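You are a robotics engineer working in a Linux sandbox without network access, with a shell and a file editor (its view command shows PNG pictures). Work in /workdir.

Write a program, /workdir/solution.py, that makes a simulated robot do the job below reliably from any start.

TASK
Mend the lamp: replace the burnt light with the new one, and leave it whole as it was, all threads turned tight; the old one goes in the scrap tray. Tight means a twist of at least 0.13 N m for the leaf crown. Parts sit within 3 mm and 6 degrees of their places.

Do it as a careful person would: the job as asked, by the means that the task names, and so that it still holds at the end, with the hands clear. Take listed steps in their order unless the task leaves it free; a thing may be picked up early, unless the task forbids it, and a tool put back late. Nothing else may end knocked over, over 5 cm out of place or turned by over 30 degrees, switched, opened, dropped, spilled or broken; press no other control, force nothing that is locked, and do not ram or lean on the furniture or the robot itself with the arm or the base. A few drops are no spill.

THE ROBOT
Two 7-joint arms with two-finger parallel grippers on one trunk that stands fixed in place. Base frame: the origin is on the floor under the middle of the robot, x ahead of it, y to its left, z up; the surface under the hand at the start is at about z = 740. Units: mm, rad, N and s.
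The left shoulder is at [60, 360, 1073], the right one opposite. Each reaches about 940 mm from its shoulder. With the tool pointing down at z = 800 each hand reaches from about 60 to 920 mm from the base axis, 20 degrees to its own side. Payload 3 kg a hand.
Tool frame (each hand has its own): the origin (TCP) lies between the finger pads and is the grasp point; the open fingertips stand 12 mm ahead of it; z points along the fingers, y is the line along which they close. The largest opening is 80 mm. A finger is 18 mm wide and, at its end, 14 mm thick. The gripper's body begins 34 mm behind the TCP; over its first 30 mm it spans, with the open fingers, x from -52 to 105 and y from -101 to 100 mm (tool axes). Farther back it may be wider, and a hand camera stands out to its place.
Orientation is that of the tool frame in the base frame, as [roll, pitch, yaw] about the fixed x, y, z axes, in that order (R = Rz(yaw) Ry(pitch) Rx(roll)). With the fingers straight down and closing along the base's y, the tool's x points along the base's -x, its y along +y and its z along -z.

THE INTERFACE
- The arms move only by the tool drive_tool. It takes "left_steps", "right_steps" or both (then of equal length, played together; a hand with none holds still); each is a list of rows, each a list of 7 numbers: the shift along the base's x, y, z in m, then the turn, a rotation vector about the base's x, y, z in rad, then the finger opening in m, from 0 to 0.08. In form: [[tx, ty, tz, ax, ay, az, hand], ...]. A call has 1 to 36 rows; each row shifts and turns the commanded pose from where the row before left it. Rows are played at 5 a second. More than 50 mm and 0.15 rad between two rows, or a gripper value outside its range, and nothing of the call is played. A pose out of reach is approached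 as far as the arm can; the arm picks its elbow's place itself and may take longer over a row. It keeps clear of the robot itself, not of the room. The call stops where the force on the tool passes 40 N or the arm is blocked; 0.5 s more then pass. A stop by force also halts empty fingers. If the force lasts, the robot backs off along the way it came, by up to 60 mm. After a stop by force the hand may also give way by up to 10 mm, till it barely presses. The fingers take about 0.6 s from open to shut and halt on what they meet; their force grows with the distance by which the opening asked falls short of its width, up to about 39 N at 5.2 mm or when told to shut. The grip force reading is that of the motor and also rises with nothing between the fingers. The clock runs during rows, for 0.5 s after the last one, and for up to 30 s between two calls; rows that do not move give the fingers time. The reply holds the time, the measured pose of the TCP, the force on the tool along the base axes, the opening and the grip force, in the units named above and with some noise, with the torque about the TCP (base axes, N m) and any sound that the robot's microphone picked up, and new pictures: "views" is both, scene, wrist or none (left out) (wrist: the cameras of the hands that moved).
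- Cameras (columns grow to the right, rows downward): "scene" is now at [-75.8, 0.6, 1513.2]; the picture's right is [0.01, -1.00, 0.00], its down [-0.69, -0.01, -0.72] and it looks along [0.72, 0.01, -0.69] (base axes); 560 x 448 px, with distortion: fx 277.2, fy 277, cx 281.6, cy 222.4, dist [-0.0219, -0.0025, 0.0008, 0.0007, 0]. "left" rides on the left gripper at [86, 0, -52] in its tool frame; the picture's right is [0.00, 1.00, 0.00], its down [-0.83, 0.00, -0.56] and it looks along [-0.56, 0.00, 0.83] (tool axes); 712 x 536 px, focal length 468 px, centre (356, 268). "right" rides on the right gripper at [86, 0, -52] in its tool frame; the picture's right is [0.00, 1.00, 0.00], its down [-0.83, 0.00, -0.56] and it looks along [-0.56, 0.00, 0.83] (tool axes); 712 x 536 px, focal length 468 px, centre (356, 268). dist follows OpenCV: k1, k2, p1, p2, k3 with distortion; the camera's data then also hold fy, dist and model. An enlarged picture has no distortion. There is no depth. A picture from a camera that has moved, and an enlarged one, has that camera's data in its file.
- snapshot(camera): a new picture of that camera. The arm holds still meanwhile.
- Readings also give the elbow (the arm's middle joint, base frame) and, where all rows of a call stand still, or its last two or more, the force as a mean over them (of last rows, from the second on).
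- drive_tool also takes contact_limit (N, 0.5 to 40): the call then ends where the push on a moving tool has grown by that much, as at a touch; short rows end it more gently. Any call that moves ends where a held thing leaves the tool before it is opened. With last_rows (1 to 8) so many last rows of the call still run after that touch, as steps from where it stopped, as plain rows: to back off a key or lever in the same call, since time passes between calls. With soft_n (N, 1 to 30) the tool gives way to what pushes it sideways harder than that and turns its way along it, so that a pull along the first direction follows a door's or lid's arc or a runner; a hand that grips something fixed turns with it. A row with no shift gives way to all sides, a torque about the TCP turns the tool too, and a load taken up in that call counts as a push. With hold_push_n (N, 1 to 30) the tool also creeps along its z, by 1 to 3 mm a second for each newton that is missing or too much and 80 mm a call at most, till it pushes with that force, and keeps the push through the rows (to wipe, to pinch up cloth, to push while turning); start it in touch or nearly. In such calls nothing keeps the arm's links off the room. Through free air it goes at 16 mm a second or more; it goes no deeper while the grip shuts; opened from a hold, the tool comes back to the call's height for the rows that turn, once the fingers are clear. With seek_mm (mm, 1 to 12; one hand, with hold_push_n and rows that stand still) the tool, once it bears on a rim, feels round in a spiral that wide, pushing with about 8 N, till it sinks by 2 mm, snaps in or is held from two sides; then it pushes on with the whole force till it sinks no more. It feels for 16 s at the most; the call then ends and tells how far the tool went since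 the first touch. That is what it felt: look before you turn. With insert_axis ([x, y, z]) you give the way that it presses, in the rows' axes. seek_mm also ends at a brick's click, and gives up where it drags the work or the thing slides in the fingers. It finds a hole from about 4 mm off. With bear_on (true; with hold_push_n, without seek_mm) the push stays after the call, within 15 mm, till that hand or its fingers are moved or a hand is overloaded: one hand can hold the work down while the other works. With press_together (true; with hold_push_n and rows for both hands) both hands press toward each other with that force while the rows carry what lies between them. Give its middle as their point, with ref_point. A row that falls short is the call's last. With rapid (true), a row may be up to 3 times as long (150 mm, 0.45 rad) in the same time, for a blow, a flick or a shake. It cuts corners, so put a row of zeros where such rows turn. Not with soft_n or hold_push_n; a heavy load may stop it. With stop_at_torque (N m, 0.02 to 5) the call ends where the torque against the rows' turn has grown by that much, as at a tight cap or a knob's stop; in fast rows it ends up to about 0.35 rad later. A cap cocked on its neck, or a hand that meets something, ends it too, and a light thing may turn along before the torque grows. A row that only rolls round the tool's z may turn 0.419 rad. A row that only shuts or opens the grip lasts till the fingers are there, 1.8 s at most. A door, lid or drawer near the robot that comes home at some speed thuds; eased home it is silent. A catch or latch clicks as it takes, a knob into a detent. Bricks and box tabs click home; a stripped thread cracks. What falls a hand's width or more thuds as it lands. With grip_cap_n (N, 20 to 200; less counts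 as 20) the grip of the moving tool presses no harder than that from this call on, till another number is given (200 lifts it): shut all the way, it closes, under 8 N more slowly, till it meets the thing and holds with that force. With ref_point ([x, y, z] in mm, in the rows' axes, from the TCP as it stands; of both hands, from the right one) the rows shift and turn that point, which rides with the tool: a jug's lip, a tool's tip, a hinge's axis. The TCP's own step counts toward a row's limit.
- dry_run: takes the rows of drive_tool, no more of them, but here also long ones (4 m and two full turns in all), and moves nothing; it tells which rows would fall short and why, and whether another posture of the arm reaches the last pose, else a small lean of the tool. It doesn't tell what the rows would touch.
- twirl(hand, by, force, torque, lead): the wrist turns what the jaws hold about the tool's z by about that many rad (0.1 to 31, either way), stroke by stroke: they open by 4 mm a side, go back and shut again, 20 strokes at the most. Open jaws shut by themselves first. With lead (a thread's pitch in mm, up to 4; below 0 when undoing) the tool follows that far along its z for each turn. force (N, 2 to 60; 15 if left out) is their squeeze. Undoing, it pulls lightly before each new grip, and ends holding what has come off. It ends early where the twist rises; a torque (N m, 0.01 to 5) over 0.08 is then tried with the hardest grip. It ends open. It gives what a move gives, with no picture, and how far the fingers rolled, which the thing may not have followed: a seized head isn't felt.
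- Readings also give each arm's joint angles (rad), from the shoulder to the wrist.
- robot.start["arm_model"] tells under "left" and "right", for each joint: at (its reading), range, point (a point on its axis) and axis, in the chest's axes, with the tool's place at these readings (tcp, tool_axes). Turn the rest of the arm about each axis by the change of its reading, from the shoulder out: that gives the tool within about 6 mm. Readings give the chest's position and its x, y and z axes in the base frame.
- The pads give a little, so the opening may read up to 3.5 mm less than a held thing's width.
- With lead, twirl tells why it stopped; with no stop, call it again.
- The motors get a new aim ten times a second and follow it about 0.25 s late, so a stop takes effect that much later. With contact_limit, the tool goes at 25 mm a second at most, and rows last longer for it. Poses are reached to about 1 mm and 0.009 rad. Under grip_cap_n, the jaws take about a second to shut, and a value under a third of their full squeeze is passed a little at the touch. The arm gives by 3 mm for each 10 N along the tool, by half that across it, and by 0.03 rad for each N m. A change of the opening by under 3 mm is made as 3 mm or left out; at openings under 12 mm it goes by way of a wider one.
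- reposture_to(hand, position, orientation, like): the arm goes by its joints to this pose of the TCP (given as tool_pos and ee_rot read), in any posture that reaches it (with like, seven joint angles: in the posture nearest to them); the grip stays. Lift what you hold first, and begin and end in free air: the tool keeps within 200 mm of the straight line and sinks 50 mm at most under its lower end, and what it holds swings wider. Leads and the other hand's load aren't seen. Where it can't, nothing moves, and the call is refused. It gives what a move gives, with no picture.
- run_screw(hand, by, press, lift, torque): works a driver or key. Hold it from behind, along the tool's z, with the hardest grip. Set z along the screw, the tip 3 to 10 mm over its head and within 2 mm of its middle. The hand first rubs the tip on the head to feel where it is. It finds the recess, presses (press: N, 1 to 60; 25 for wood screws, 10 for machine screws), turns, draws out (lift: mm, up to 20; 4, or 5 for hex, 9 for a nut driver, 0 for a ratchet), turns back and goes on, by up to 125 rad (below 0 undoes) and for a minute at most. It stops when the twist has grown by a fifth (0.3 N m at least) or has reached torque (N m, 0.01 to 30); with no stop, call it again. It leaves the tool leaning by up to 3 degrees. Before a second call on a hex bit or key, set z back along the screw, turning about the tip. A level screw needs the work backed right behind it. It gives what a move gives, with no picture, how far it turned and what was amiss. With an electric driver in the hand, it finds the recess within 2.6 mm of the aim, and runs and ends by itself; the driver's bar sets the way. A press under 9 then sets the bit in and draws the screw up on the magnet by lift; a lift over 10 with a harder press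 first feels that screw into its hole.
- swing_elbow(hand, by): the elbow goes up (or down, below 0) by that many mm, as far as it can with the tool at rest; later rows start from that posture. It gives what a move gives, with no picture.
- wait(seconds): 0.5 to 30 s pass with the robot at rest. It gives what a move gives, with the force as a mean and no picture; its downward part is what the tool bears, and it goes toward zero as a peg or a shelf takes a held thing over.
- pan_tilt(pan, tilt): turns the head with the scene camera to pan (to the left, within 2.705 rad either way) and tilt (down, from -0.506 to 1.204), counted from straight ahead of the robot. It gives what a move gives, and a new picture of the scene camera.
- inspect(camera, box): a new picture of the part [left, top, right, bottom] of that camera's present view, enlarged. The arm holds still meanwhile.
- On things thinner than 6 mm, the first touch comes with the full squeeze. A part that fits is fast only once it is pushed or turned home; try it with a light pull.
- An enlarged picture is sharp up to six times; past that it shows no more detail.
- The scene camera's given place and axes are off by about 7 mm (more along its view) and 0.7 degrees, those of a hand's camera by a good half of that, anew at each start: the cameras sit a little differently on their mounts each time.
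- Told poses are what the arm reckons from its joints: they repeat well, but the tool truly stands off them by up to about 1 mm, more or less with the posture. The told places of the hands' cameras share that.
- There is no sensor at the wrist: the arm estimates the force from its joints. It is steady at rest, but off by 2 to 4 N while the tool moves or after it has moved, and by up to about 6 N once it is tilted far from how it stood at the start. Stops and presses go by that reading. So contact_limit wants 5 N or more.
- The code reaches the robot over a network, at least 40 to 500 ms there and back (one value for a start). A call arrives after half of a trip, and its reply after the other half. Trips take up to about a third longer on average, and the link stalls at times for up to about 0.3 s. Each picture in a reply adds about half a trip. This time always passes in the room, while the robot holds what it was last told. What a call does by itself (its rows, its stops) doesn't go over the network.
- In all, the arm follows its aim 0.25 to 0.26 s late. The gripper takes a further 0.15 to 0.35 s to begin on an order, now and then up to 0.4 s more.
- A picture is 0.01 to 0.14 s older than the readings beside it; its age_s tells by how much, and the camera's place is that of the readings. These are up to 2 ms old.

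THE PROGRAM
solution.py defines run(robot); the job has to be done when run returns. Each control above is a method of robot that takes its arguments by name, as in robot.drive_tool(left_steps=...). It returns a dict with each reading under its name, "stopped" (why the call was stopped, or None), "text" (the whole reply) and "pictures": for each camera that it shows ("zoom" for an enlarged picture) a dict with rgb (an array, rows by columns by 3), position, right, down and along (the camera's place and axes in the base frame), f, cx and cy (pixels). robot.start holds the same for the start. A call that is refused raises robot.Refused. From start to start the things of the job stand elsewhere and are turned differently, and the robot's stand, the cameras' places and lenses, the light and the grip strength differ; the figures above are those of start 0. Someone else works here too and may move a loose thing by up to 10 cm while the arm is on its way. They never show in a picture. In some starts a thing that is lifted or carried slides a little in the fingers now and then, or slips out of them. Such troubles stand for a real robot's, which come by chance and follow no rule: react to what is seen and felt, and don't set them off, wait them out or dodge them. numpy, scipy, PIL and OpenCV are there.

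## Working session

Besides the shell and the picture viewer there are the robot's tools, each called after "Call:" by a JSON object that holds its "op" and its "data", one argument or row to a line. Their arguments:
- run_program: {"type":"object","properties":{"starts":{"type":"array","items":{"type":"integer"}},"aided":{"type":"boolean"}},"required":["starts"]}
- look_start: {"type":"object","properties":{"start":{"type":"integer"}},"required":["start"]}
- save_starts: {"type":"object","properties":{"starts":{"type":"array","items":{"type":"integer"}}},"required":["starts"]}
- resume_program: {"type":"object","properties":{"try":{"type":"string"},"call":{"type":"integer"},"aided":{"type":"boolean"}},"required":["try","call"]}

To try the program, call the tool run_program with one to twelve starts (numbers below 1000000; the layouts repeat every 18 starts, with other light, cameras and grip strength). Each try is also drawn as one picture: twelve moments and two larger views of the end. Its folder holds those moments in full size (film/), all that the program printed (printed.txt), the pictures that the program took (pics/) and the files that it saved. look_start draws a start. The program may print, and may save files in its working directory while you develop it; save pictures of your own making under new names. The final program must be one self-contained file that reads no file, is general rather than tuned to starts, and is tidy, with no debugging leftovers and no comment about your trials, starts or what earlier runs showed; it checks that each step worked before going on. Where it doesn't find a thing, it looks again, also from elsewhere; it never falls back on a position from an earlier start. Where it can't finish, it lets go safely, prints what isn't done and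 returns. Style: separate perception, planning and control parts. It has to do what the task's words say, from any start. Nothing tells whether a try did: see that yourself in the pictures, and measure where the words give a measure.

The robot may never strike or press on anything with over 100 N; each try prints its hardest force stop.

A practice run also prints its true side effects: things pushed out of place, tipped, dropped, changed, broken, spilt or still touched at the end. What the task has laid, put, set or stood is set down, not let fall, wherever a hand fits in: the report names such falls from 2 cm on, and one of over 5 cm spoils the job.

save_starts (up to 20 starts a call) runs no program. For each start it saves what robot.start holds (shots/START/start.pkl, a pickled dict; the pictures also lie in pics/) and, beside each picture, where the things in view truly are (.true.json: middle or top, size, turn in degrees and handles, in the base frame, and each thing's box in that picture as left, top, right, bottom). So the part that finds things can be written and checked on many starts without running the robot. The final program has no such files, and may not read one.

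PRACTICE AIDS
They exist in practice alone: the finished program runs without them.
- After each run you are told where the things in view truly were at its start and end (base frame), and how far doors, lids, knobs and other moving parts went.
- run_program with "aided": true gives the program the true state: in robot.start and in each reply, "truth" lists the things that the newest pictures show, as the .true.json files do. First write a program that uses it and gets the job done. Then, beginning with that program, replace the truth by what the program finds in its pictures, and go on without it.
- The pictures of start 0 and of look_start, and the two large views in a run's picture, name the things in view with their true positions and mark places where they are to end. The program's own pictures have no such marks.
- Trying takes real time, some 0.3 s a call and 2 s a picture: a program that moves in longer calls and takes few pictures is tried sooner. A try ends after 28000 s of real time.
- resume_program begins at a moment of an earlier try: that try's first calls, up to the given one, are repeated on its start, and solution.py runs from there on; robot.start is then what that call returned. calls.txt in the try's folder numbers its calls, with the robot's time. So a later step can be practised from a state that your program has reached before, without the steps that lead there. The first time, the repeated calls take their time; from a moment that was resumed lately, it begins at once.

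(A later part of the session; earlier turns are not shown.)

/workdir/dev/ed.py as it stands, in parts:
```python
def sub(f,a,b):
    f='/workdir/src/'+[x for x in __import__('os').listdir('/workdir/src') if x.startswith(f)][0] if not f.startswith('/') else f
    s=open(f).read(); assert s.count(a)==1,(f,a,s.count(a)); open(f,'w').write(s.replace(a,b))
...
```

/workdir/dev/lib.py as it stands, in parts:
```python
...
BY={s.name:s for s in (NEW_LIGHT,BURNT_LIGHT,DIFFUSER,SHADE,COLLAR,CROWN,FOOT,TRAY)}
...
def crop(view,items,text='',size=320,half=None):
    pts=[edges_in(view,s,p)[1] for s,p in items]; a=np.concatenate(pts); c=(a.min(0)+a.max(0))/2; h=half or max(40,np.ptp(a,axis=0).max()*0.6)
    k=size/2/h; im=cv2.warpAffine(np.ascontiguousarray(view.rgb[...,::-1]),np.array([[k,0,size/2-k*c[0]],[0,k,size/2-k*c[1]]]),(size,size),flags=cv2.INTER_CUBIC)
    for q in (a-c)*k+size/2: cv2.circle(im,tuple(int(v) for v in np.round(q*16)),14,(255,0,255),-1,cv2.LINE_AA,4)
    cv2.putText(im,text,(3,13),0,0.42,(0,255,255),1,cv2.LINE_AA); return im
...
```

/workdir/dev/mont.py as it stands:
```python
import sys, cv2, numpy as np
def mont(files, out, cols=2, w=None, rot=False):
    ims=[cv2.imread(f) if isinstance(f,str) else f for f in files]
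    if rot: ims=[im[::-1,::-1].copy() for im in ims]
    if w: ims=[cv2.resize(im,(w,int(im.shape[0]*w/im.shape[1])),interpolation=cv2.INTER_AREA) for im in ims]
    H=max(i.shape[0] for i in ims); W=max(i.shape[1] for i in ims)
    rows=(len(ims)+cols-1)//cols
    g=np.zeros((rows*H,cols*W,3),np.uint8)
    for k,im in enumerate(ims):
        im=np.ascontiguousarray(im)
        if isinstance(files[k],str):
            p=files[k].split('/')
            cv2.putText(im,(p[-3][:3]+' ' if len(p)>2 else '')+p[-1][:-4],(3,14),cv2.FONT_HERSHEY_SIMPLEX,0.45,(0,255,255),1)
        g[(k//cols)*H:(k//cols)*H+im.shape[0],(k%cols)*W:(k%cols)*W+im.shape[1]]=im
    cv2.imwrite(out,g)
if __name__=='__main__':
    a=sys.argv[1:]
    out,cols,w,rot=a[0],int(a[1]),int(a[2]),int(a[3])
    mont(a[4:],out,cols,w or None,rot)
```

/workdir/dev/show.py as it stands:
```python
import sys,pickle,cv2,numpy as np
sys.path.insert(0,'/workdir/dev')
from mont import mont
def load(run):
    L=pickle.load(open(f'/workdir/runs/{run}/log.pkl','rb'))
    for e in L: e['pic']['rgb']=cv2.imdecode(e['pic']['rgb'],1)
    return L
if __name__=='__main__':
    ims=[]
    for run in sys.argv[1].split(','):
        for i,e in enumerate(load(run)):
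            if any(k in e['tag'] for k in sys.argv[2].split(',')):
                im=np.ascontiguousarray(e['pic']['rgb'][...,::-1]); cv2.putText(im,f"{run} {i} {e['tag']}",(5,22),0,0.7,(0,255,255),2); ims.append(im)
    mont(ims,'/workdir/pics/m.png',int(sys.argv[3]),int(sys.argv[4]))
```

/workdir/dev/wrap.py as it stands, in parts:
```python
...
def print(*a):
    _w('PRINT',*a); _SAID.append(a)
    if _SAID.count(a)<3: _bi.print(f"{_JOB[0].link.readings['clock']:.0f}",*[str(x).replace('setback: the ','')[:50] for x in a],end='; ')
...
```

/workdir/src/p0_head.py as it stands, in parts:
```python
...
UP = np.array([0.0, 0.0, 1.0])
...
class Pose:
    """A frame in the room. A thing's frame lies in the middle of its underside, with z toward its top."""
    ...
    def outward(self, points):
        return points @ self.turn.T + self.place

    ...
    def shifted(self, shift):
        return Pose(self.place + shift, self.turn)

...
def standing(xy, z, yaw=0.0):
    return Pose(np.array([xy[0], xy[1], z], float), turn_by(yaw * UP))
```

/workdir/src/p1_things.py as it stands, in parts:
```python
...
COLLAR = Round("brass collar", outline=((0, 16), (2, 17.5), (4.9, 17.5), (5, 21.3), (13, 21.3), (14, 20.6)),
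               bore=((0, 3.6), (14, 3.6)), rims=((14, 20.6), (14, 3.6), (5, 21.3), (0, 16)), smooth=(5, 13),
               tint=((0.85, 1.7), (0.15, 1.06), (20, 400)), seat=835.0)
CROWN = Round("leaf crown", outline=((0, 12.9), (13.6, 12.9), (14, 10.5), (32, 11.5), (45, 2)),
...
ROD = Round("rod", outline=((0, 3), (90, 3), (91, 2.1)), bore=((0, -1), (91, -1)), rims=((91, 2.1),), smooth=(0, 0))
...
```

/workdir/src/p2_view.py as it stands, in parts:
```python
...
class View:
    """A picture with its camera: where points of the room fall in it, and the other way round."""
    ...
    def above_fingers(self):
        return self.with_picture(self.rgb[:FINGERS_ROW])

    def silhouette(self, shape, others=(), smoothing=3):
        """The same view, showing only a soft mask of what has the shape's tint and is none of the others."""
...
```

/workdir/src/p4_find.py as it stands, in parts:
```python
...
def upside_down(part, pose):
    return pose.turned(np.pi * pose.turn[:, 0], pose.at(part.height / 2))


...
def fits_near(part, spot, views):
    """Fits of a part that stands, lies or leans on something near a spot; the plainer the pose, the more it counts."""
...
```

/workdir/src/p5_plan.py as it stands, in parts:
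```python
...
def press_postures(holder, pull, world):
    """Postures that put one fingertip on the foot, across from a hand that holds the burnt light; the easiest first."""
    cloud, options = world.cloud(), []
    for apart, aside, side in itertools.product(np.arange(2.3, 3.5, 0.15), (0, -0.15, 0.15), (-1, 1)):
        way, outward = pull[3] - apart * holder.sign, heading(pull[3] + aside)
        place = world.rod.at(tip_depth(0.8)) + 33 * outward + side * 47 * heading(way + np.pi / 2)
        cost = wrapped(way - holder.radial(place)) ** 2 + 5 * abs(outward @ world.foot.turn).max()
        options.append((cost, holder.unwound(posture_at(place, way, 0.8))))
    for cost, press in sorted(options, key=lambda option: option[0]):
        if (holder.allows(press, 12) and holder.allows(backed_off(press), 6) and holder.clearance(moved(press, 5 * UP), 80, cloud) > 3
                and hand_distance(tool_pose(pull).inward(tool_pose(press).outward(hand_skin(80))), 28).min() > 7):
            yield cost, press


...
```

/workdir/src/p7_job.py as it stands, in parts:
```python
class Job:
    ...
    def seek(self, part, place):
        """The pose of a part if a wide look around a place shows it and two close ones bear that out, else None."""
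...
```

```bash
cd /workdir && cat dev/t_pair.py && time python dev/t_pair.py; cat dev/lib.py; cat dev/wrap.py; cat dev/drops.py; cat dev/ed.py; cat dev/f.sh
```

```text
from lib import *
try: WS=pickle.load(open('dev/worlds.pkl','rb'))
except Exception:
    WS={}
    for f in sorted(glob.glob('runs/02[1234]*/log.pkl')):
        run=f.split('/')[1]; k=int(run.split('start')[1])%18
        if k not in WS:
            W=world_of(run); WS[k]=((W.foot.place,W.foot.turn),(W.tray.place,W.tray.turn),W.room,W.strangers)
    pickle.dump(WS,open('dev/worlds.pkl','wb'))
def world(k):
    W=World(); f,t,W.room,W.strangers=WS[k]; W.foot,W.tray=Pose(*f),Pose(*t); return W
if __name__=='__main__':
  P=np.mgrid[-60:121:2,-108:109:2,-264:14:2].reshape(3,-1).T.astype(np.float32); d=np.concatenate([hand_distance(p,80) for p in np.array_split(P,30)]); P=P[abs(d+0.5)<1.01]
  for k in sorted(WS):
    W=world(k); W.parts={BURNT_LIGHT:W.rod}; t0=time.time(); ps=pull_postures(Reach('left'),Reach('right'),W); dt=time.time()-t0; s=''
    for pull,press in ps[:3]:
        d=hand_distance(tool_pose(pull).inward(tool_pose(press).outward(P)),28); c=tool_pose(press).outward(np.array([[-9,47,12],[-9,-47,12]])); c=W.foot.inward(c); c=c[np.linalg.norm(c,axis=1).argmin()]
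        s+=f" | {pull[3]:.2f} {press[3]:.2f} tips {d[P[:,2]>-8].min():.1f} body {d[P[:,2]<=-8].min():.1f} lever {50-abs(c[:2]).max():.0f}"
    print(k,len(ps),f'{dt:.1f}s',s)
0 17 0.2s  | 4.67 0.68 tips 13.4 body 7.7 lever 19 | 4.57 0.58 tips 13.4 body 7.7 lever 20 | 5.07 -4.60 tips 8.9 body 9.4 lever 20
1 27 0.4s  | -0.65 -4.63 tips 13.4 body 7.7 lever 27 | -0.55 -4.53 tips 13.4 body 7.7 lever 25 | 4.04 0.05 tips 13.4 body 7.7 lever 28
2 22 0.3s  | 4.60 0.62 tips 13.4 body 7.7 lever 19 | 4.50 0.52 tips 13.4 body 7.7 lever 20 | 4.40 0.57 tips 14.0 body 6.9 lever 22
3 6 0.2s  | 4.63 -4.88 tips 8.0 body 14.3 lever 20 | 4.73 -4.78 tips 8.0 body 14.3 lever 20 | 4.53 -4.83 tips 8.1 body 16.2 lever 21
4 13 0.2s  | 4.61 0.63 tips 13.4 body 7.7 lever 19 | 4.51 0.53 tips 13.4 body 7.7 lever 20 | 4.61 0.63 tips 12.8 body 13.1 lever 19
5 18 0.3s  | 4.53 0.55 tips 13.4 body 7.7 lever 20 | 4.43 0.60 tips 14.0 body 6.9 lever 21 | 4.33 0.50 tips 14.0 body 6.9 lever 23
6 22 0.3s  | 4.65 0.66 tips 13.4 body 7.7 lever 19 | 4.95 -4.72 tips 9.2 body 17.5 lever 22 | 4.55 0.71 tips 14.0 body 6.9 lever 20
7 17 0.3s  | -0.61 -4.59 tips 13.4 body 7.7 lever 26 | 4.07 0.09 tips 13.4 body 7.7 lever 27 | 4.07 0.09 tips 12.8 body 13.1 lever 27
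8 25 0.3s  | 4.65 0.67 tips 13.4 body 7.7 lever 19 | 4.95 -4.72 tips 9.2 body 17.5 lever 22 | 4.55 0.72 tips 14.0 body 6.9 lever 20
9 18 0.3s  | 4.53 0.55 tips 13.4 body 7.7 lever 20 | 4.43 0.60 tips 14.0 body 6.9 lever 21 | 4.33 0.50 tips 14.0 body 6.9 lever 23
10 13 0.2s  | 4.61 0.63 tips 13.4 body 7.7 lever 19 | 4.51 0.53 tips 13.4 body 7.7 lever 20 | 4.61 0.63 tips 12.8 body 13.1 lever 19
11 6 0.2s  | 4.73 -4.93 tips 9.1 body 16.4 lever 20 | 4.63 -4.88 tips 8.0 body 14.3 lever 20 | 4.73 -4.93 tips 9.2 body 17.5 lever 20
12 12 0.3s  | 4.46 0.48 tips 13.4 body 7.7 lever 21 | 4.36 0.53 tips 14.0 body 6.9 lever 22 | 4.26 0.43 tips 14.0 body 6.9 lever 24
13 25 0.3s  | 4.65 0.66 tips 13.4 body 7.7 lever 19 | 4.95 -4.72 tips 9.2 body 17.5 lever 22 | 4.55 0.71 tips 14.0 body 6.9 lever 20
14 8 0.2s  | 4.49 0.51 tips 13.4 body 7.7 lever 20 | 4.49 0.51 tips 12.8 body 13.1 lever 20 | 4.69 -4.83 tips 8.0 body 14.3 lever 20
15 13 0.2s  | 4.62 0.63 tips 13.4 body 7.7 lever 19 | 4.52 0.53 tips 13.4 body 7.7 lever 20 | 4.62 0.63 tips 12.8 body 13.1 lever 19
16 13 0.2s  | 4.61 0.63 tips 13.4 body 7.7 lever 19 | 4.51 0.53 tips 13.4 body 7.7 lever 20 | 4.61 0.63 tips 12.8 body 13.1 lever 19
17 22 0.3s  | 4.60 0.62 tips 13.4 body 7.7 lever 19 | 4.50 0.52 tips 13.4 body 7.7 lever 20 | 4.40 0.57 tips 14.0 body 6.9 lever 22
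import sys,glob,time,pickle,os
os.environ['OMP_NUM_THREADS']=os.environ['OPENBLAS_NUM_THREADS']='1'
sys.path.insert(0,'/workdir/dev'); os.chdir('/workdir')
from show import load
from mont import mont
for _f in sorted(glob.glob('src/p*.py')): exec(compile(open(_f).read(),_f,'exec'))
np.set_printoptions(suppress=True,precision=2,linewidth=200)
MOUNTS=pickle.load(open('dev/mounts.pkl','rb'))
BY={s.name:s for s in (NEW_LIGHT,BURNT_LIGHT,DIFFUSER,SHADE,COLLAR,CROWN,FOOT,TRAY)}
def truth(e,name):
    for t in e['truth'] or []:
        if t['name']==name and 'centre' in t: return t
def frames(pat):
    for f in sorted(glob.glob(f'runs/{pat}/log.pkl')):
        run=f.split('/')[1]; L=load(run)
        if run not in MOUNTS:
            MOUNTS[run]=calibrate_mount([e['pic'] for e in L if e['side']=='left' and e['tag'] in('start','cal')],np.ones(3)); pickle.dump(MOUNTS,open('dev/mounts.pkl','wb'))
        bal=white_balance([e['pic'] for e in L if e['side']=='left' and e['tag'] in('start','cal')])
        for i,e in enumerate(L):
            if e['side']=='left':
                e['run'],e['i']=run,i; e['view']=View(e['pic'],MOUNTS[run] if MOUNTS[run] is not None else np.zeros(6),bal); yield e
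def crop(view,items,text='',size=320,half=None):
    pts=[edges_in(view,s,p)[1] for s,p in items]; a=np.concatenate(pts); c=(a.min(0)+a.max(0))/2; h=half or max(40,np.ptp(a,axis=0).max()*0.6)
    k=size/2/h; im=cv2.warpAffine(np.ascontiguousarray(view.rgb[...,::-1]),np.array([[k,0,size/2-k*c[0]],[0,k,size/2-k*c[1]]]),(size,size),flags=cv2.INTER_CUBIC)
    for q in (a-c)*k+size/2: cv2.circle(im,tuple(int(v) for v in np.round(q*16)),14,(255,0,255),-1,cv2.LINE_AA,4)
    cv2.putText(im,text,(3,13),0,0.42,(0,255,255),1,cv2.LINE_AA); return im
def shots(pat):
    for f in sorted(glob.glob(f'runs/{pat}/log.pkl')):
        run=f.split('/')[1]
        for i,e in enumerate(load(run)):
            if e['side']!='scene' and e['mount'] is not None:
                e['run'],e['i']=run,i; e['view']=v=View(e['pic'],e['mount'],e['balance']); e['tool']=Pose(e['p'],e['R'])
                e['parts']={BY[k]:Pose(*p) for k,p in e['parts'].items()}; v.known=dict(e['parts'])
                for k in('foot','tray'): e[k]=e[k] and Pose(*e[k])
                if e['load']: e['load']=(BY[e['load'][0]],Pose(*e['load'][1])); v.known[e['load'][0]]=e['tool']@e['load'][1]
                yield e
def true_pose(e,part):
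    t=truth(e,part.name); return t and standing(t['centre'],t['foot_top_z'][0])
def world_of(run):
    L=load(run); k=[i for i,e in enumerate(L) if e['foot']][0]; e=[x for x in L[k:] if x['side']=='left'][0]; W=World(); W.foot=Pose(*e['foot']); W.tray=Pose(*e['tray'])
    vs=[View(x['pic'],balance=white_balance([x['pic']])) if x['side']=='scene' else View(x['pic'],e['mount'],e['balance']) for x in L[:k]]
    W.bare=np.any([bare_mat(v.above_fingers() if i else v,W.grid) for i,v in enumerate(vs)],0); W.map_table(W.bare); W.views=vs; return W


# ---- development logging (not part of the final file) ----
import pickle as _pickle, time as _time, inspect as _inspect, traceback as _tb, builtins as _bi
_LOG=[]; _F=open('log.txt','w'); _TR={}; _JOB=[]
def _w(*a): _bi.print(*a,file=_F,flush=True)
_SAID=[]
def print(*a):
    _w('PRINT',*a); _SAID.append(a)
    if _SAID.count(a)<3: _bi.print(f"{_JOB[0].link.readings['clock']:.0f}",*[str(x).replace('setback: the ','')[:50] for x in a],end='; ')
_SKIP=('tool_pos','ee_rot','wrist_force','moment','finger_gap','grip_force','joint angles','elbow','chest','head pan','clock','joints allow','mean force')
def _stack():
    out=[]; f=_inspect.currentframe()
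    while f:
        n=f.f_code.co_name
        if n[0] not in '_<' and n not in('run','insist','drive','first','call','inner','picture') and f.f_globals is globals(): out.append(n)
        f=f.f_back
    return out[::-1]
_N=[0]; _call=Link.call
def _logged(self,control,**kw):
    r=_call(self,control,**kw); _N[0]+=1; st=_stack()
    for t in r.get('truth') or []:
        if 'centre' in t: _TR[t['name']]=t
    side=kw.get('hand') or kw.get('camera') or ('left' if 'left_steps' in kw else 'right' if 'right_steps' in kw else 'scene')
    if control=='dry_run':
        if 'fall short' in r['text']: _w('   DRY',side,r['text'][:260].replace('\n',' '))
    elif control in('snapshot','pan_tilt'):
        pic=dict(r['pictures'][side]); pic['rgb']=cv2.imencode('.png',pic['rgb'])[1]
        a=[a for a in (_JOB[0].worker,_JOB[0].helper) if a.side==side or side=='scene'][0]; P=lambda p:None if p is None else (p.place,p.turn); W=_JOB[0].world
        _LOG.append(dict(tag=' '.join(st),side=side,pic=pic,p=a.tool.place,R=a.tool.turn,gap=a.gap,truth=r.get('truth'),mount=a.mount,balance=a.balance,
            load=a.load and (a.load[0].name,P(a.load[1])),parts={k.name:P(v) for k,v in W.parts.items()},foot=P(W.foot),tray=P(W.tray),call=_N[0]))
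        _w(f'#{_N[0]} PIC {len(_LOG)-1}','>'.join(st))
    else:
        a=[a for a in (_JOB[0].worker,_JOB[0].helper) if a.side==side][0]; S=side; R=a.tool.turn
        extra=[l[:100+100*('reach' in l)] for l in r['text'].split('\n') if not any(k in l.split(':')[0] for k in _SKIP)]
        rows=np.array(kw.get(S+'_steps',[[0]*7])); miss=a.tool.place-a.aim.place-rows[:,:3].sum(0)*1000
        _w(f"#{_N[0]} {r['clock']:.0f} {S[0]} {'>'.join([s for s in st if s not in('move','follow')][-2:])}",np.round(a.tool.place,1).tolist(),round(np.arctan2(R[0,1],-R[1,1]),2),round(np.arctan2(R[2,0],-R[2,2]),3),
           'e',np.round(miss,1).tolist(),'F',r[S+'_wrist_force'],'Mz',r[S+'_moment'][2],'g',r[S+'_finger_gap'],' | '.join(extra).replace('the force on the tool changed by as much as was asked','TOUCH')[:300],'Q',r[S+'_joint angles'],r[S+'_elbow'])
    return r
Link.call=_logged
def _fmt(shape,p):
    if not p: return 'None'
    s=f"{np.round(p.place,1).tolist()} tilt {np.degrees(p.tilt):.1f}"; t=_TR.get({'lamp foot':'marble lamp foot'}.get(shape.name,shape.name))
    if t: s+=f"  ERR {np.round(p.at(shape.height/2)-t['centre'],1).tolist()[:2]} z {t['foot_top_z'][0]} tilt {t['tilt']}"
    return s
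def _spy(name,shape=None):
    f=globals()[name]
    def inner(*a,**k):
        t0=_time.process_time(); _AG.clear(); r=f(*a,**k); s=shape or a[0]
        _w('     SEE',name,s.name,_fmt(s,r),'ag',_AG[-1:],f'{_time.process_time()-t0:.1f}s'); return r
    globals()[name]=inner
_AG=[]; _lr=looks_right
def looks_right(part,fit,views): _AG.append(round(float(fit.agreement),2)); return _lr(part,fit,views)
for _n in('find_again','find_on_rod','pose_in_hand','find_part'): _spy(_n)
_spy('sight_foot',FOOT); _spy('find_foot',FOOT); _spy('find_tray',TRAY)
_routes=routes; _NR=[0]
def routes(reach,start,goal,gap,cloud,load):
    yield from _routes(reach,start,goal,gap,cloud,load)
    _NR[0]+=1; _pickle.dump((reach.sign,start,goal,gap,cloud,load and (load[0].name,load[1].place,load[1].turn)),open(f'noway{_NR[0]}.pkl','wb'))
_init=Job.__init__
def _i(self,robot): _JOB[:]=[self]; _init(self,robot)
Job.__init__=_i
_run=run
def run(robot):
    try: _run(robot)
    except Exception: _w(_tb.format_exc()); _bi.print(_tb.format_exc()[-100:])
    finally: _pickle.dump(_LOG,open('log.pkl','wb'))


# ---- development only: let go of parts on purpose, to practise the recovery ----
_follow=Arm.follow; _D={}
def _dropping(self,path):
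    if not _D:
        _D['rng']=np.random.default_rng(int(self.first_picture['rgb'].sum())); _D['at']=set(_D['rng'].choice(12,2,replace=False)); _D['n']=0
    if self.load is not None and len(path)>4:
        _D['n']+=1
        if _D['n']-1 in _D['at']:
            k=int(_D['rng'].integers(1,len(path))); load,self.load=self.load,None
            rows=self.rows([tool_pose(p) for p in path[:k+3]][:34])[self.side+'_steps']
            for r in rows[-3:]: r[6]=(2*load[0].radius+6)/1000
            self.link.call('drive_tool',**{self.side+'_steps':rows+[[0]*6+[rows[-1][6]]]*2}); self.aim=self.tool
            self.link.call('drive_tool',**{self.side+'_steps':[[0]*7]})
            self.lost=(load[0],self.tool.place)
            raise Setback(f'the DROP {load[0].name} {self.tool.place.round().tolist()}')
    return _follow(self,path)
Arm.follow=_dropping
def sub(f,a,b):
    f='/workdir/src/'+[x for x in __import__('os').listdir('/workdir/src') if x.startswith(f)][0] if not f.startswith('/') else f
    s=open(f).read(); assert s.count(a)==1,(f,a,s.count(a)); open(f,'w').write(s.replace(a,b))
def between(f,a,b,new):
    f='/workdir/src/'+[x for x in __import__('os').listdir('/workdir/src') if x.startswith(f)][0]
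    s=open(f).read(); assert s.count(a)==1,(a,s.count(a)); i=s.index(a); j=s.index(b,i+1) if b else len(s); open(f,'w').write(s[:i]+new+s[j:])
#!/bin/bash
# f.sh run pattern before after [width] [max]: compact log excerpt (J=1 keeps joints)
echo "== $1"; grep -m${6:-1} -B$3 -A$4 -- "$2" /workdir/runs/$1/log.txt | grep -v "${SKIP:-views_of>travel\|views_of>look}" | sed -E 's/, /,/g; s/^ *//; s/ e \[[^]]*\]//; s/ Mz [-0-9.]*//; s/stops so far: [^|]*//; s/stopped in row/row/; s/ \((left|right) hand\)//; s/; the commanded[^Q]*//; s/(left|right) hand out of reach,approached as far as the arm can: row[ 0-9,]*/SHORT/; s/\(1 is at the shoulder\)//; s/another posture of the arm reaches the last pose/other posture/; s/(left|right) hand would fall short: row[ 0-9,]*//;'"$([ -z "$J" ] && echo 's/ Q \[.*//' || echo 's/(Q \[[^]]*\]).*/\1/')" | cut -c1-${5:-150}
real	0m7.708s
user	0m7.585s
sys	0m0.116s
```

```bash
cd /workdir && (git status >/dev/null 2>&1 || (git init -q . && printf 'runs\nshots\npics\nstart0\n__pycache__\n*.pkl\n' > .gitignore)); git add -A >/dev/null 2>&1; git -c user.name=me -c user.email=me@x commit -qm "state after 024 + press postures" ; git log --oneline | head -3
sed -i 's/hand_skin(80))), 28).min() > 7)/hand_skin(80))), 28).min() > 8.5)/' src/p5_plan.py && python dev/t_pair.py; sed -i 's/hand_skin(80))), 28).min() > 8.5)/hand_skin(80))), 28).min() > 10)/' src/p5_plan.py && python dev/t_pair.py
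```

```text
0 17 0.3s  | 4.67 0.68 tips 13.4 body 7.7 lever 19 | 4.57 0.58 tips 13.4 body 7.7 lever 20 | 5.07 -4.60 tips 8.9 body 9.4 lever 20
1 26 0.4s  | -0.65 -4.63 tips 13.4 body 7.7 lever 27 | -0.55 -4.53 tips 13.4 body 7.7 lever 25 | 4.04 0.05 tips 13.4 body 7.7 lever 28
2 22 0.3s  | 4.60 0.62 tips 13.4 body 7.7 lever 19 | 4.50 0.52 tips 13.4 body 7.7 lever 20 | 4.40 0.57 tips 14.0 body 6.9 lever 22
3 6 0.2s  | 4.73 -4.78 tips 10.6 body 9.3 lever 19 | 4.63 -4.88 tips 10.6 body 9.3 lever 19 | 4.73 -4.78 tips 10.6 body 8.5 lever 19
4 11 0.2s  | 4.61 0.63 tips 13.4 body 7.7 lever 19 | 4.51 0.53 tips 13.4 body 7.7 lever 20 | 4.61 0.63 tips 12.8 body 13.1 lever 19
5 18 0.3s  | 4.53 0.55 tips 13.4 body 7.7 lever 20 | 4.43 0.60 tips 14.0 body 6.9 lever 21 | 4.33 0.50 tips 14.0 body 6.9 lever 23
6 22 0.3s  | 4.65 0.66 tips 13.4 body 7.7 lever 19 | 4.95 -4.72 tips 9.2 body 17.5 lever 22 | 4.55 0.71 tips 14.0 body 6.9 lever 20
7 17 0.3s  | -0.61 -4.59 tips 13.4 body 7.7 lever 26 | 4.07 0.09 tips 13.4 body 7.7 lever 27 | 4.07 0.09 tips 12.8 body 13.1 lever 27
8 25 0.3s  | 4.65 0.67 tips 13.4 body 7.7 lever 19 | 4.95 -4.72 tips 9.2 body 17.5 lever 22 | 4.55 0.72 tips 14.0 body 6.9 lever 20
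9 18 0.3s  | 4.53 0.55 tips 13.4 body 7.7 lever 20 | 4.43 0.60 tips 14.0 body 6.9 lever 21 | 4.33 0.50 tips 14.0 body 6.9 lever 23
10 11 0.2s  | 4.61 0.63 tips 13.4 body 7.7 lever 19 | 4.51 0.53 tips 13.4 body 7.7 lever 20 | 4.61 0.63 tips 12.8 body 13.1 lever 19
11 6 0.2s  | 4.73 -4.93 tips 9.1 body 16.4 lever 20 | 4.73 -4.93 tips 9.2 body 17.5 lever 20 | 4.63 -4.88 tips 10.6 body 9.3 lever 19
12 12 0.3s  | 4.46 0.48 tips 13.4 body 7.7 lever 21 | 4.36 0.53 tips 14.0 body 6.9 lever 22 | 4.26 0.43 tips 14.0 body 6.9 lever 24
13 25 0.3s  | 4.65 0.66 tips 13.4 body 7.7 lever 19 | 4.95 -4.72 tips 9.2 body 17.5 lever 22 | 4.55 0.71 tips 14.0 body 6.9 lever 20
14 8 0.2s  | 4.49 0.51 tips 13.4 body 7.7 lever 20 | 4.49 0.51 tips 12.8 body 13.1 lever 20 | 4.79 -4.73 tips 10.6 body 9.3 lever 19
15 11 0.2s  | 4.62 0.63 tips 13.4 body 7.7 lever 19 | 4.52 0.53 tips 13.4 body 7.7 lever 20 | 4.62 0.63 tips 12.8 body 13.1 lever 19
16 11 0.2s  | 4.61 0.63 tips 13.4 body 7.7 lever 19 | 4.51 0.53 tips 13.4 body 7.7 lever 20 | 4.61 0.63 tips 12.8 body 13.1 lever 19
17 22 0.4s  | 4.60 0.62 tips 13.4 body 7.7 lever 19 | 4.50 0.52 tips 13.4 body 7.7 lever 20 | 4.40 0.57 tips 14.0 body 6.9 lever 22
0 14 0.3s  | 4.67 0.68 tips 13.4 body 7.7 lever 19 | 4.57 0.58 tips 13.4 body 7.7 lever 20 | 4.67 0.68 tips 12.8 body 13.1 lever 19
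1 25 0.6s  | -0.65 -4.63 tips 13.4 body 7.7 lever 27 | -0.55 -4.53 tips 13.4 body 7.7 lever 25 | 4.04 0.05 tips 13.4 body 7.7 lever 28
2 22 0.4s  | 4.60 0.62 tips 13.4 body 7.7 lever 19 | 4.50 0.52 tips 13.4 body 7.7 lever 20 | 4.40 0.57 tips 14.0 body 6.9 lever 22
3 6 0.2s  | 4.53 -4.83 tips 10.7 body 11.3 lever 20 | 4.63 -4.73 tips 10.7 body 11.3 lever 19 | 4.73 -4.63 tips 10.7 body 11.3 lever 19
4 9 0.2s  | 4.61 0.63 tips 13.4 body 7.7 lever 19 | 4.51 0.53 tips 13.4 body 7.7 lever 20 | 4.61 0.63 tips 12.8 body 13.1 lever 19
5 18 0.3s  | 4.53 0.55 tips 13.4 body 7.7 lever 20 | 4.43 0.60 tips 14.0 body 6.9 lever 21 | 4.33 0.50 tips 14.0 body 6.9 lever 23
6 22 0.3s  | 4.65 0.66 tips 13.4 body 7.7 lever 19 | 4.55 0.71 tips 14.0 body 6.9 lever 20 | 4.65 0.66 tips 12.8 body 13.1 lever 19
7 16 0.4s  | -0.61 -4.59 tips 13.4 body 7.7 lever 26 | 4.07 0.09 tips 13.4 body 7.7 lever 27 | 4.07 0.09 tips 12.8 body 13.1 lever 27
8 25 0.4s  | 4.65 0.67 tips 13.4 body 7.7 lever 19 | 4.55 0.72 tips 14.0 body 6.9 lever 20 | 4.65 0.67 tips 12.8 body 13.1 lever 19
9 18 0.3s  | 4.53 0.55 tips 13.4 body 7.7 lever 20 | 4.43 0.60 tips 14.0 body 6.9 lever 21 | 4.33 0.50 tips 14.0 body 6.9 lever 23
10 9 0.2s  | 4.61 0.63 tips 13.4 body 7.7 lever 19 | 4.51 0.53 tips 13.4 body 7.7 lever 20 | 4.61 0.63 tips 12.8 body 13.1 lever 19
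11 6 0.2s  | 4.73 -4.93 tips 10.8 body 11.5 lever 19 | 4.73 -4.93 tips 10.9 body 12.7 lever 19 | 4.63 -4.88 tips 10.6 body 11.4 lever 19
12 12 0.3s  | 4.46 0.48 tips 13.4 body 7.7 lever 21 | 4.36 0.53 tips 14.0 body 6.9 lever 22 | 4.26 0.43 tips 14.0 body 6.9 lever 24
13 25 0.4s  | 4.65 0.66 tips 13.4 body 7.7 lever 19 | 4.55 0.71 tips 14.0 body 6.9 lever 20 | 4.65 0.66 tips 12.8 body 13.1 lever 19
14 8 0.2s  | 4.49 0.51 tips 13.4 body 7.7 lever 20 | 4.49 0.51 tips 12.8 body 13.1 lever 20 | 4.59 -4.78 tips 10.7 body 11.3 lever 20
15 9 0.2s  | 4.62 0.63 tips 13.4 body 7.7 lever 19 | 4.52 0.53 tips 13.4 body 7.7 lever 20 | 4.62 0.63 tips 12.8 body 13.1 lever 19
16 9 0.2s  | 4.61 0.63 tips 13.4 body 7.7 lever 19 | 4.51 0.53 tips 13.4 body 7.7 lever 20 | 4.61 0.63 tips 12.8 body 13.1 lever 19
17 22 0.4s  | 4.60 0.62 tips 13.4 body 7.7 lever 19 | 4.50 0.52 tips 13.4 body 7.7 lever 20 | 4.40 0.57 tips 14.0 body 6.9 lever 22bash: git: command not found
bash: git: command not found
bash: git: command not found
```

```bash
cd /workdir && mkdir -p backup && cp -r src backup/src_025 && cat dev/mk_seek.py dev/t_seek.py dev/pick.py && ls runs | wc -l && grep -l "find_part brass collar" runs/*/log.txt | while read f; do echo $f; grep "find_part brass collar" $f | cut -c1-140; done | tail -80
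```

```text
# collect logged seek views into dev/seek.pkl (wide views and close pairs, with truth)
from lib import *
try: C=pickle.load(open('dev/seek.pkl','rb'))
except Exception: C=[]
done={c['run'] for c in C}
for f in sorted(glob.glob(f'runs/{sys.argv[1]}/log.pkl')):
    run=f.split('/')[1]
    if run in done: continue
    L=pickle.load(open(f,'rb')); W=world_of(run); prev=None; TR={}
    for i,e in enumerate(L):
        for t in e['truth'] or []:
            if 'centre' in t: TR[t['name']]=dict(t,i=i)
        if 'seek' not in e['tag'] or 'calibrate' in e['tag']: prev=None; continue
        miss=[n for n in ('new light','burnt light','frosted diffuser','citrine shade','brass collar','leaf crown') if n not in e['parts'] and not(e['load'] and e['load'][0]==n)][0]
        wide=e['pic']['position'][2]>1045
        if not wide and prev is None: prev=e; continue
        es=[e] if wide else [prev,e]; prev=None; t=TR.get(miss)
        C.append(dict(run=run,i=i,part=miss,wide=wide,pics=[(x['pic'],x['mount'],x['balance']) for x in es],parts=e['parts'],foot=e['foot'],tray=e['tray'],room=W.room,truth=t if t and t['i']>=i-(not wide) else None))
pickle.dump(C,open('dev/seek.pkl','wb')); print(len(C))
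from lib import *
from multiprocessing import Pool
C=pickle.load(open('dev/seek.pkl','rb'))
AG=[]; _lr=looks_right
def looks_right(part,fit,views):
    ok=_lr(part,fit,views); AG.append((fit,ok)); return ok
import lib; lib.looks_right=looks_right
def views_of(c):
    vs=[View(dict(p,rgb=cv2.imdecode(p['rgb'],1)),m,b) for p,m,b in c['pics']]
    for v in vs: v.known={BY[k]:Pose(*p) for k,p in c['parts'].items()}
    return vs
def one(k):
    c=C[k]; part=BY[c['part']]; W=World(); W.foot,W.tray,W.room=Pose(*c['foot']),Pose(*c['tray']),c['room']; W.parts={BY[k]:Pose(*p) for k,p in c['parts'].items()}
    vs=views_of(c); cam=np.mean([v.position for v in vs],0); place=standing(cam+0.2*(cam[2]-740)*heading(Reach('left').radial(cam)),740).place
    t=c['truth']; reach=260 if c['wide'] else 45
    vis=bool(t) and abs(place[:2]-t['centre'][:2]).max()<reach and all(v.above_fingers().inside(v.project(np.array(t['centre'])),8) for v in vs)
    AG.clear(); t0=time.time()
    pose=find_part(part,vs,W.floor(place,reach),[*W.parts.items(),*W.cleats(),(ROD,W.rod)],[(FOOT,W.foot),(TRAY,W.tray)],0.4)
    ag=max([f for f,ok in AG if ok],key=lambda f:f.support).agreement if pose else 0
    if pose and t:
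        err=np.linalg.norm(pose.at(part.height/2)-t['centre']); dt=abs(np.degrees(pose.tilt)-t['tilt'])
        if part in (SHADE,BURNT_LIGHT): dt=min(dt,abs(180-np.degrees(pose.tilt)-t['tilt']))
        res='ok' if err<4+3*c['wide'] and dt<8 else 'rough' if err<25 else 'FALSE'
    else: err=dt=0; res='FALSE' if pose else 'MISS' if vis else 'none'
    return k,c['run'],c['i'],c['part'],'wide' if c['wide'] else 'close',res,round(ag,2),round(err,1),round(dt),t and t['tilt'],round(time.time()-t0,1)
if __name__=='__main__':
    import collections
    R=Pool(2).map(one,[int(a) for a in sys.argv[1:]] or range(len(C)),1)
    print(collections.Counter(r[4:6] for r in R))
    print('ok close',{p:sorted(float(r[6]) for r in R if r[3:6]==(p,'close','ok'))[:4] for p in {r[3] for r in R}})
    seen=collections.Counter()
    for r in R:
        seen[r[1],r[3:6]]+=1
        if r[5] not in('ok','none') and seen[r[1],r[3:6]]<3 or len(sys.argv)>1: print(*r)
import sys,cv2,numpy as np
sys.path.insert(0,'/workdir/dev')
from show import load; from mont import mont
ims=[];C={}
for a in sys.argv[3:]:
    run,ii=a.split(':')
    if run not in C: C[run]=load(run)
    for i in ii.split(','):
        e=C[run][int(i)]; im=np.ascontiguousarray(e['pic']['rgb'][...,::-1]); cv2.putText(im,f"{run} {i} {e['tag']}",(5,22),0,0.7,(0,255,255),2); ims.append(im)
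mont(ims,'/workdir/pics/m.png',int(sys.argv[1]),int(sys.argv[2]))
141
runs/013_start18/log.txt
     SEE find_part brass collar [561.7, 261.3, 740.5] tilt 0.0  ERR [-0.3, 0.3] z 740.0 tilt 0 ag [0.89] 2.6s
     SEE find_part brass collar [561.7, 260.8, 740.3] tilt 0.0  ERR [-0.3, -0.2] z 740.0 tilt 0 ag [0.86] 1.3s
runs/020_start11/log.txt
     SEE find_part brass collar [623.0, -67.1, 740.1] tilt 0.0  ERR [-1.0, -0.1] z 740.0 tilt 0 ag [0.89] 2.4s
     SEE find_part brass collar [623.2, -66.9, 739.9] tilt 0.0  ERR [-0.8, 0.1] z 740.0 tilt 0 ag [0.89] 1.0s
runs/020_start6/log.txt
     SEE find_part brass collar [657.1, -3.8, 740.2] tilt 0.0  ERR [-0.9, -0.8] z 740.0 tilt 0 ag [0.94] 2.7s
     SEE find_part brass collar [657.3, -3.6, 740.2] tilt 0.0  ERR [-0.7, -0.6] z 740.0 tilt 0 ag [0.9] 1.2s
runs/020_start8/log.txt
     SEE find_part brass collar [548.9, 96.8, 740.6] tilt 0.0  ERR [0.9, -1.2] z 740.0 tilt 0 ag [0.55] 2.3s
     SEE find_part brass collar [549.1, 97.1, 740.2] tilt 0.0  ERR [1.1, -0.9] z 740.0 tilt 0 ag [0.8] 2.9s
runs/021_start10/log.txt
     SEE find_part brass collar [581.0, 77.7, 740.1] tilt 0.0  ERR [1.0, -1.3] z 740.0 tilt 0 ag [0.45] 5.8s
     SEE find_part brass collar [580.1, 79.1, 740.0] tilt 0.0  ERR [0.1, 0.1] z 740.0 tilt 0 ag [0.66] 3.0s
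runs/021_start11/log.txt
     SEE find_part brass collar [625.3, -84.2, 741.1] tilt 0.0  ERR [-0.7, -0.2] z 740.0 tilt 0 ag [0.56] 3.6s
     SEE find_part brass collar [625.9, -84.1, 740.5] tilt 0.0  ERR [-0.1, -0.1] z 740.0 tilt 0 ag [0.6] 4.9s
runs/021_start2/log.txt
     SEE find_part brass collar [638.0, 65.4, 767.0] tilt 16.6  ERR [-1.3, -1.7] z 768.0 tilt 0 ag [0.49] 5.9s
     SEE find_part brass collar None ag [] 5.5s
     SEE find_part brass collar [636.4, 70.0, 765.6] tilt 13.0  ERR [-2.0, 0.7] z 768.0 tilt 0 ag [0.64] 7.4s
     SEE find_part brass collar None ag [] 6.9s
     SEE find_part brass collar None ag [] 3.1s
     SEE find_part brass collar [842.6, 265.3, 761.6] tilt 93.3  ERR [200.2, 202.8] z 768.0 tilt 0 ag [0.61] 5.6s
     SEE find_part brass collar None ag [] 6.8s
     SEE find_part brass collar None ag [] 3.9s
     SEE find_part brass collar [962.9, -80.6, 762.3] tilt 98.1  ERR [316.3, -151.6] z 768.0 tilt 0 ag [0.45] 7.5s
     SEE find_part brass collar [992.4, -102.3, 758.8] tilt 86.6  ERR [354.1, -178.0] z 768.0 tilt 0 ag [0.65] 3.6s
runs/021_start4/log.txt
     SEE find_part brass collar [585.2, 179.8, 740.3] tilt 0.0  ERR [1.2, 0.8] z 740.0 tilt 0 ag [0.53] 3.0s
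     SEE find_part brass collar [584.4, 179.3, 740.5] tilt 0.0  ERR [0.4, 0.3] z 740.0 tilt 0 ag [0.57] 3.1s
     SEE find_part brass collar [586.4, 189.6, 740.3] tilt 0.0  ERR [1.4, 1.6] z 740.0 tilt 0 ag [0.6] 5.3s
     SEE find_part brass collar [586.3, 188.5, 740.9] tilt 0.0  ERR [1.3, 0.5] z 740.0 tilt 0 ag [0.86] 2.9s
runs/021_start5/log.txt
     SEE find_part brass collar [613.1, -2.0, 741.2] tilt 0.0  ERR [0.1, -0.0] z 740.0 tilt 0 ag [0.61] 3.5s
     SEE find_part brass collar [613.1, -2.1, 740.1] tilt 0.0  ERR [0.1, -0.1] z 740.0 tilt 0 ag [0.6] 1.9s
runs/021_start6/log.txt
     SEE find_part brass collar [562.4, 309.0, 740.7] tilt 0.0  ERR [-0.6, -1.0] z 740.0 tilt 0 ag [0.48] 3.5s
     SEE find_part brass collar [562.7, 309.5, 738.8] tilt 0.0  ERR [-0.3, -0.5] z 740.0 tilt 0 ag [0.57] 3.3s
runs/021_start8/log.txt
     SEE find_part brass collar [523.5, 21.3, 740.3] tilt 0.0  ERR [1.5, -0.7] z 740.0 tilt 0 ag [0.52] 5.0s
     SEE find_part brass collar [522.5, 22.9, 739.9] tilt 0.0  ERR [0.5, 0.9] z 740.0 tilt 0 ag [0.64] 3.4s
runs/023_start21/log.txt
     SEE find_part brass collar [628.3, 96.3, 741.3] tilt 0.0  ERR [0.3, 0.3] z 740.0 tilt 0 ag [0.7] 4.5s
     SEE find_part brass collar [630.0, 95.9, 741.1] tilt 0.0  ERR [2.0, -0.1] z 740.0 tilt 0 ag [0.56] 5.0s
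runs/023_start24/log.txt
     SEE find_part brass collar [680.9, -1.2, 741.5] tilt 0.0  ERR [0.9, -0.2] z 740.0 tilt 0 ag [0.51] 5.9s
     SEE find_part brass collar [681.6, -1.5, 739.6] tilt 0.0  ERR [1.6, -0.5] z 740.0 tilt 0 ag [0.6] 7.5s
runs/024_start43/log.txt
     SEE find_part brass collar [535.9, 23.1, 740.2] tilt 0.0  ERR [0.9, 0.1] z 740.0 tilt 180 ag [0.43] 5.0s
     SEE find_part brass collar [533.8, 23.5, 737.9] tilt 0.0  ERR [-1.2, 0.5] z 740.0 tilt 180 ag [0.5] 5.5s
```

```bash
cd /workdir && python dev/mk_seek.py '02[234]*' && cat > dev/t_collar.py <<'E'
from lib import *
C=pickle.load(open('dev/seek.pkl','rb'))
def views_of(c):
    vs=[View(dict(p,rgb=cv2.imdecode(p['rgb'],1)),m,b) for p,m,b in c['pics']]
    for v in vs: v.known={BY[k]:Pose(*p) for k,p in c['parts'].items()}
    return vs
CS=[c for c in C if c['part']=='brass collar' and not c['wide'] and c['truth']]
if __name__=='__main__':
  ims=[]
  for c in CS:
    t=c['truth']; p=standing(t['centre'],t['foot_top_z'][0])
    if t['tilt']>170: p=upside_down(COLLAR,p)
    for v in views_of(c): 
        im=crop(v,[(ROD,p.shifted(-84*UP if t['tilt']<90 else 84*UP))],c['run']+' '+str(t['tilt']),size=260,half=70); ims.append(im)
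  mont(ims[-14:],'pics/m.png',7,260)
E
cd /workdir && python dev/t_collar.py
```

```text
937Traceback (most recent call last):
  File "/workdir/dev/t_collar.py", line 14, in <module>
    im=crop(v,[(ROD,p.shifted(-84*UP if t['tilt']<90 else 84*UP))],c['run']+' '+str(t['tilt']),size=260,half=70); ims.append(im)
  File "/workdir/dev/lib.py", line 23, in crop
    pts=[edges_in(view,s,p)[1] for s,p in items]; a=np.concatenate(pts); c=(a.min(0)+a.max(0))/2; h=half or max(40,np.ptp(a,axis=0).max()*0.6)
                                                                            ~~~~~^^^
    return umr_minimum(a, axis, None, out, keepdims, initial, where)
ValueError: zero-size array to reduction operation minimum which has no identity
```

View /workdir/pics/m.png

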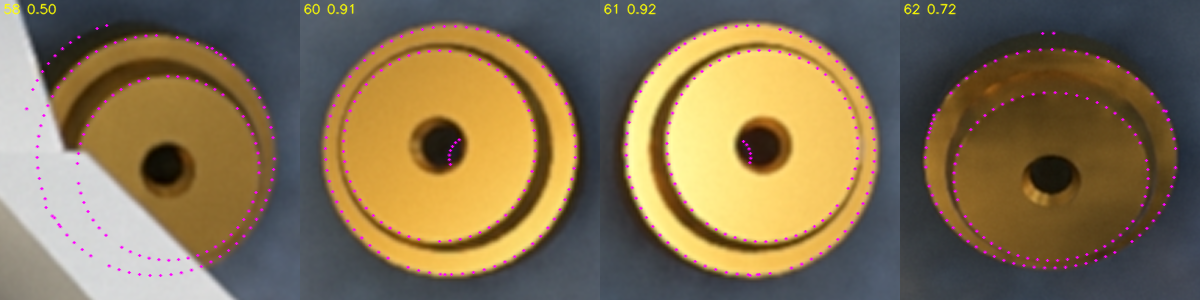

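```bash
cd /workdir/dev && python - <<'E'
from ed import *
sub('p1','''               bore=((0, 3.6), (14, 3.6)), rims=((14, 20.6), (14, 3.6), (5, 21.3), (0, 16)), smooth=(5, 13),
               tint=((0.85, 1.7), (0.15, 1.06), (20, 400)), seat=835.0)''','''               bore=((0, 4.8), (1.5, 3.6), (14, 3.6)), rims=((14, 20.6), (14, 3.6), (5, 21.3), (4.9, 17.5), (0, 16), (0, 4.8)),
               smooth=(5, 13), tint=((0.85, 1.7), (0.15, 1.06), (20, 400)), seat=835.0)''')
E
cd /workdir && cat > dev/t_collar.py <<'E'
from lib import *
C=pickle.load(open('dev/seek.pkl','rb'))
def views_of(c):
    vs=[View(dict(p,rgb=cv2.imdecode(p['rgb'],1)),m,b) for p,m,b in c['pics']]
    for v in vs: v.known={BY[k]:Pose(*p) for k,p in c['parts'].items()}
    return vs
part=BY[sys.argv[1]]
for c in [c for c in C if c['part']==part.name and not c['wide'] and c['truth']]:
    t=c['truth']; p=standing(t['centre'],t['foot_top_z'][0]); vs=[v.above_fingers() for v in views_of(c)]
    others=[(BY[k],Pose(*q)) for k,q in c['parts'].items()]
    fs=fits_near(part,p.place,vs+[v.silhouette(part,others) for v in vs])
    print(c['run'],c['i'],t['tilt'],t['foot_top_z'][0],' | '.join(f"{f.support:.0f} {f.agreement:.2f} z{f.pose.outward(part.skin)[:,2].min()-p.place[2]:.1f} t{np.degrees(f.pose.tilt):.0f}" for f in fs))
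E
python dev/t_collar.py 'brass collar'
```

```text
020_start11 18 0 740.0 300 0.89 z-0.1 t0 | 167 0.51 z3.1 t180 | 42 0.31 z0.4 t83
020_start6 60 0 740.0 302 0.90 z0.2 t0 | 191 0.55 z3.2 t180 | 49 0.32 z-0.9 t89
020_start8 22 0 740.0 259 0.80 z0.2 t0 | 106 0.40 z-0.4 t180 | 50 0.33 z-0.4 t85
013_start18 54 0 740.0 288 0.86 z0.3 t0 | 128 0.44 z1.8 t180 | 48 0.32 z0.6 t86
021_start10 76 0 740.0 304 0.90 z-0.0 t0 | 192 0.55 z3.1 t180 | 48 0.32 z1.0 t87
021_start11 18 0 740.0 297 0.88 z0.5 t0 | 167 0.51 z3.6 t180 | 43 0.31 z0.5 t86
021_start2 56 0 768.0 179 0.65 z-0.0 t0 | 21 0.24 z-0.2 t180 | 25 0.28 z-2.1 t86 | 109 0.52 z-0.5 t7
021_start2 63 0 768.0 0 0.00 z0.0 t0 | 0 0.00 z0.0 t180 | 0 0.00 z0.0 t90
021_start4 23 0 740.0 285 0.86 z0.5 t0 | 152 0.48 z3.8 t180 | 46 0.32 z0.6 t87
021_start5 78 0 740.0 297 0.88 z0.1 t0 | 168 0.51 z3.3 t180 | 40 0.30 z0.7 t86
021_start6 60 0 740.0 264 0.81 z-1.2 t0 | 144 0.46 z2.4 t180 | 52 0.33 z-1.5 t97
021_start8 22 0 740.0 304 0.90 z-0.1 t0 | 189 0.54 z2.9 t180 | 49 0.32 z-0.3 t86
023_start21 18 0 740.0 291 0.87 z1.1 t0 | 114 0.41 z1.1 t180 | 18 0.25 z0.7 t84
023_start24 23 0 740.0 300 0.89 z-0.4 t0 | 165 0.50 z2.6 t180 | 21 0.26 z-0.4 t83
024_start43 61 180 740.0 295 0.88 z-2.0 t0 | 374 0.88 z-0.3 t180 | 44 0.31 z1.3 t90
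```

```bash
cd /workdir && cat > dev/t_foot.py <<'E'
import glob,re,sys,numpy as np,collections
R=collections.defaultdict(list)
for f in sorted(glob.glob(f'/workdir/runs/{sys.argv[1]}/log.txt')):
    tag=None
    for l in open(f):
        if ' PIC ' in l: tag=l.split()[-1]; n=l.split()[2]
        m=re.search(r'SEE sight_foot .*ERR \[(.*?), (.*?)\]',l)
        if m:
            k='lamp' if 'look_at_lamp' in tag else 'lift' if 'lift>' in tag else 'thread'
            R[k].append((np.hypot(float(m[1]),float(m[2])),f.split('/')[3],n,tag))
for k,v in R.items():
    e=np.array([x[0] for x in v]); print(k,len(e),np.percentile(e,[50,90,99]).round(1)); 
    for x in sorted(v)[::-1][:6]: print('   ',round(x[0],1),*x[1:])
E
python dev/t_foot.py '02[1234]*'; grep -n "sight_foot\|PRINT" runs/024_start44/log.txt | cut -c1-130 | tail -20
```

```text
lift 180 [0.8 1.7 2.6]
    3.8 024_start44 50 scrap>lift>look_in_hand>look
    2.7 023_start24 15 take_off>park>carry>lift>look_in_hand>look
    2.6 021_start10 10 take_off>park>carry>lift>look_in_hand>look
    2.6 021_start5 15 take_off>park>carry>lift>look_in_hand>look
    2.6 023_start21 10 take_off>park>carry>lift>look_in_hand>look
    2.3 021_start3 15 take_off>park>carry>lift>look_in_hand>look
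lamp 196 [0.7 1.5 4. ]
    4.1 024_start44 84 put_on>check_seat>look_at_lamp>views_of>look
    4.1 024_start44 88 put_on>check_seat>look_at_lamp>views_of>look
    4.0 024_start44 116 screw_on>thread>look_at_lamp>views_of>look
    4.0 024_start44 79 put_on>check_seat>look_at_lamp>views_of>look
    3.8 024_start44 177 screw_on>check_seat>look_at_lamp>views_of>look
    3.8 024_start44 140 screw_on>thread>look_at_lamp>views_of>look
thread 141 [0.7 1.9 2.8]
    3.0 024_start41 75 screw_on>thread>look_in_hand>look
    3.0 023_start23 79 screw_on>thread>look_in_hand>look
    2.5 021_start10 83 screw_on>thread>look_in_hand>look
    2.5 024_start40 71 screw_on>thread>look_in_hand>look
    2.5 023_start24 75 screw_on>thread>look_in_hand>look
    2.5 023_start18 69 screw_on>thread>look_in_hand>look
486:     SEE sight_foot lamp foot [632.2, 157.9, 740.0] tilt 0.0  ERR [-3.8, -1.1] z 740.0 tilt 0 ag [] 0.1s
501:     SEE sight_foot lamp foot [635.2, 158.7, 740.0] tilt 0.0  ERR [-0.8, -0.3] z 740.0 tilt 0 ag [] 0.1s
512:     SEE sight_foot lamp foot [631.9, 158.6, 740.0] tilt 0.0  ERR [-4.1, -0.4] z 740.0 tilt 0 ag [] 0.2s
527:     SEE sight_foot lamp foot [635.0, 158.7, 740.0] tilt 0.0  ERR [-1.0, -0.3] z 740.0 tilt 0 ag [] 0.1s
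536:     SEE sight_foot lamp foot [632.1, 157.7, 740.0] tilt 0.0  ERR [-3.9, -1.3] z 740.0 tilt 0 ag [] 0.2s
572:     SEE sight_foot lamp foot [635.9, 156.9, 740.0] tilt 0.0  ERR [-0.1, -2.1] z 740.0 tilt 0 ag [] 0.1s
679:     SEE sight_foot lamp foot [636.3, 159.7, 740.0] tilt 0.0  ERR [0.3, 0.7] z 740.0 tilt 0 ag [] 0.1s
694:     SEE sight_foot lamp foot [632.1, 158.1, 740.0] tilt 0.0  ERR [-3.9, -0.9] z 740.0 tilt 0 ag [] 0.2s
696:PRINT setback: the leaf crown doesn't go down the rod
713:     SEE sight_foot lamp foot [636.0, 159.7, 740.0] tilt 0.0  ERR [-0.0, 0.7] z 740.0 tilt 0 ag [] 0.1s
820:     SEE sight_foot lamp foot [636.1, 159.9, 740.0] tilt 0.0  ERR [0.1, 0.9] z 740.0 tilt 0 ag [] 0.1s
835:     SEE sight_foot lamp foot [632.3, 158.2, 740.0] tilt 0.0  ERR [-3.7, -0.8] z 740.0 tilt 0 ag [] 0.2s
837:PRINT setback: the leaf crown doesn't go down the rod
854:     SEE sight_foot lamp foot [636.2, 159.8, 740.0] tilt 0.0  ERR [0.2, 0.8] z 740.0 tilt 0 ag [] 0.1s
961:     SEE sight_foot lamp foot [636.2, 159.8, 740.0] tilt 0.0  ERR [0.2, 0.8] z 740.0 tilt 0 ag [] 0.1s
976:     SEE sight_foot lamp foot [633.0, 158.0, 740.0] tilt 0.0  ERR [-3.0, -1.0] z 740.0 tilt 0 ag [] 0.2s
978:PRINT setback: the leaf crown doesn't go down the rod
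995:     SEE sight_foot lamp foot [636.2, 157.3, 740.0] tilt 0.0  ERR [0.2, -1.7] z 740.0 tilt 0 ag [] 0.1s
1091:     SEE sight_foot lamp foot [631.2, 160.0, 739.9] tilt 0.0  ERR [-3.8, 0.0] z 740.0 tilt 0 ag [] 0.2s
1097:PRINT done: the lamp is mended
```

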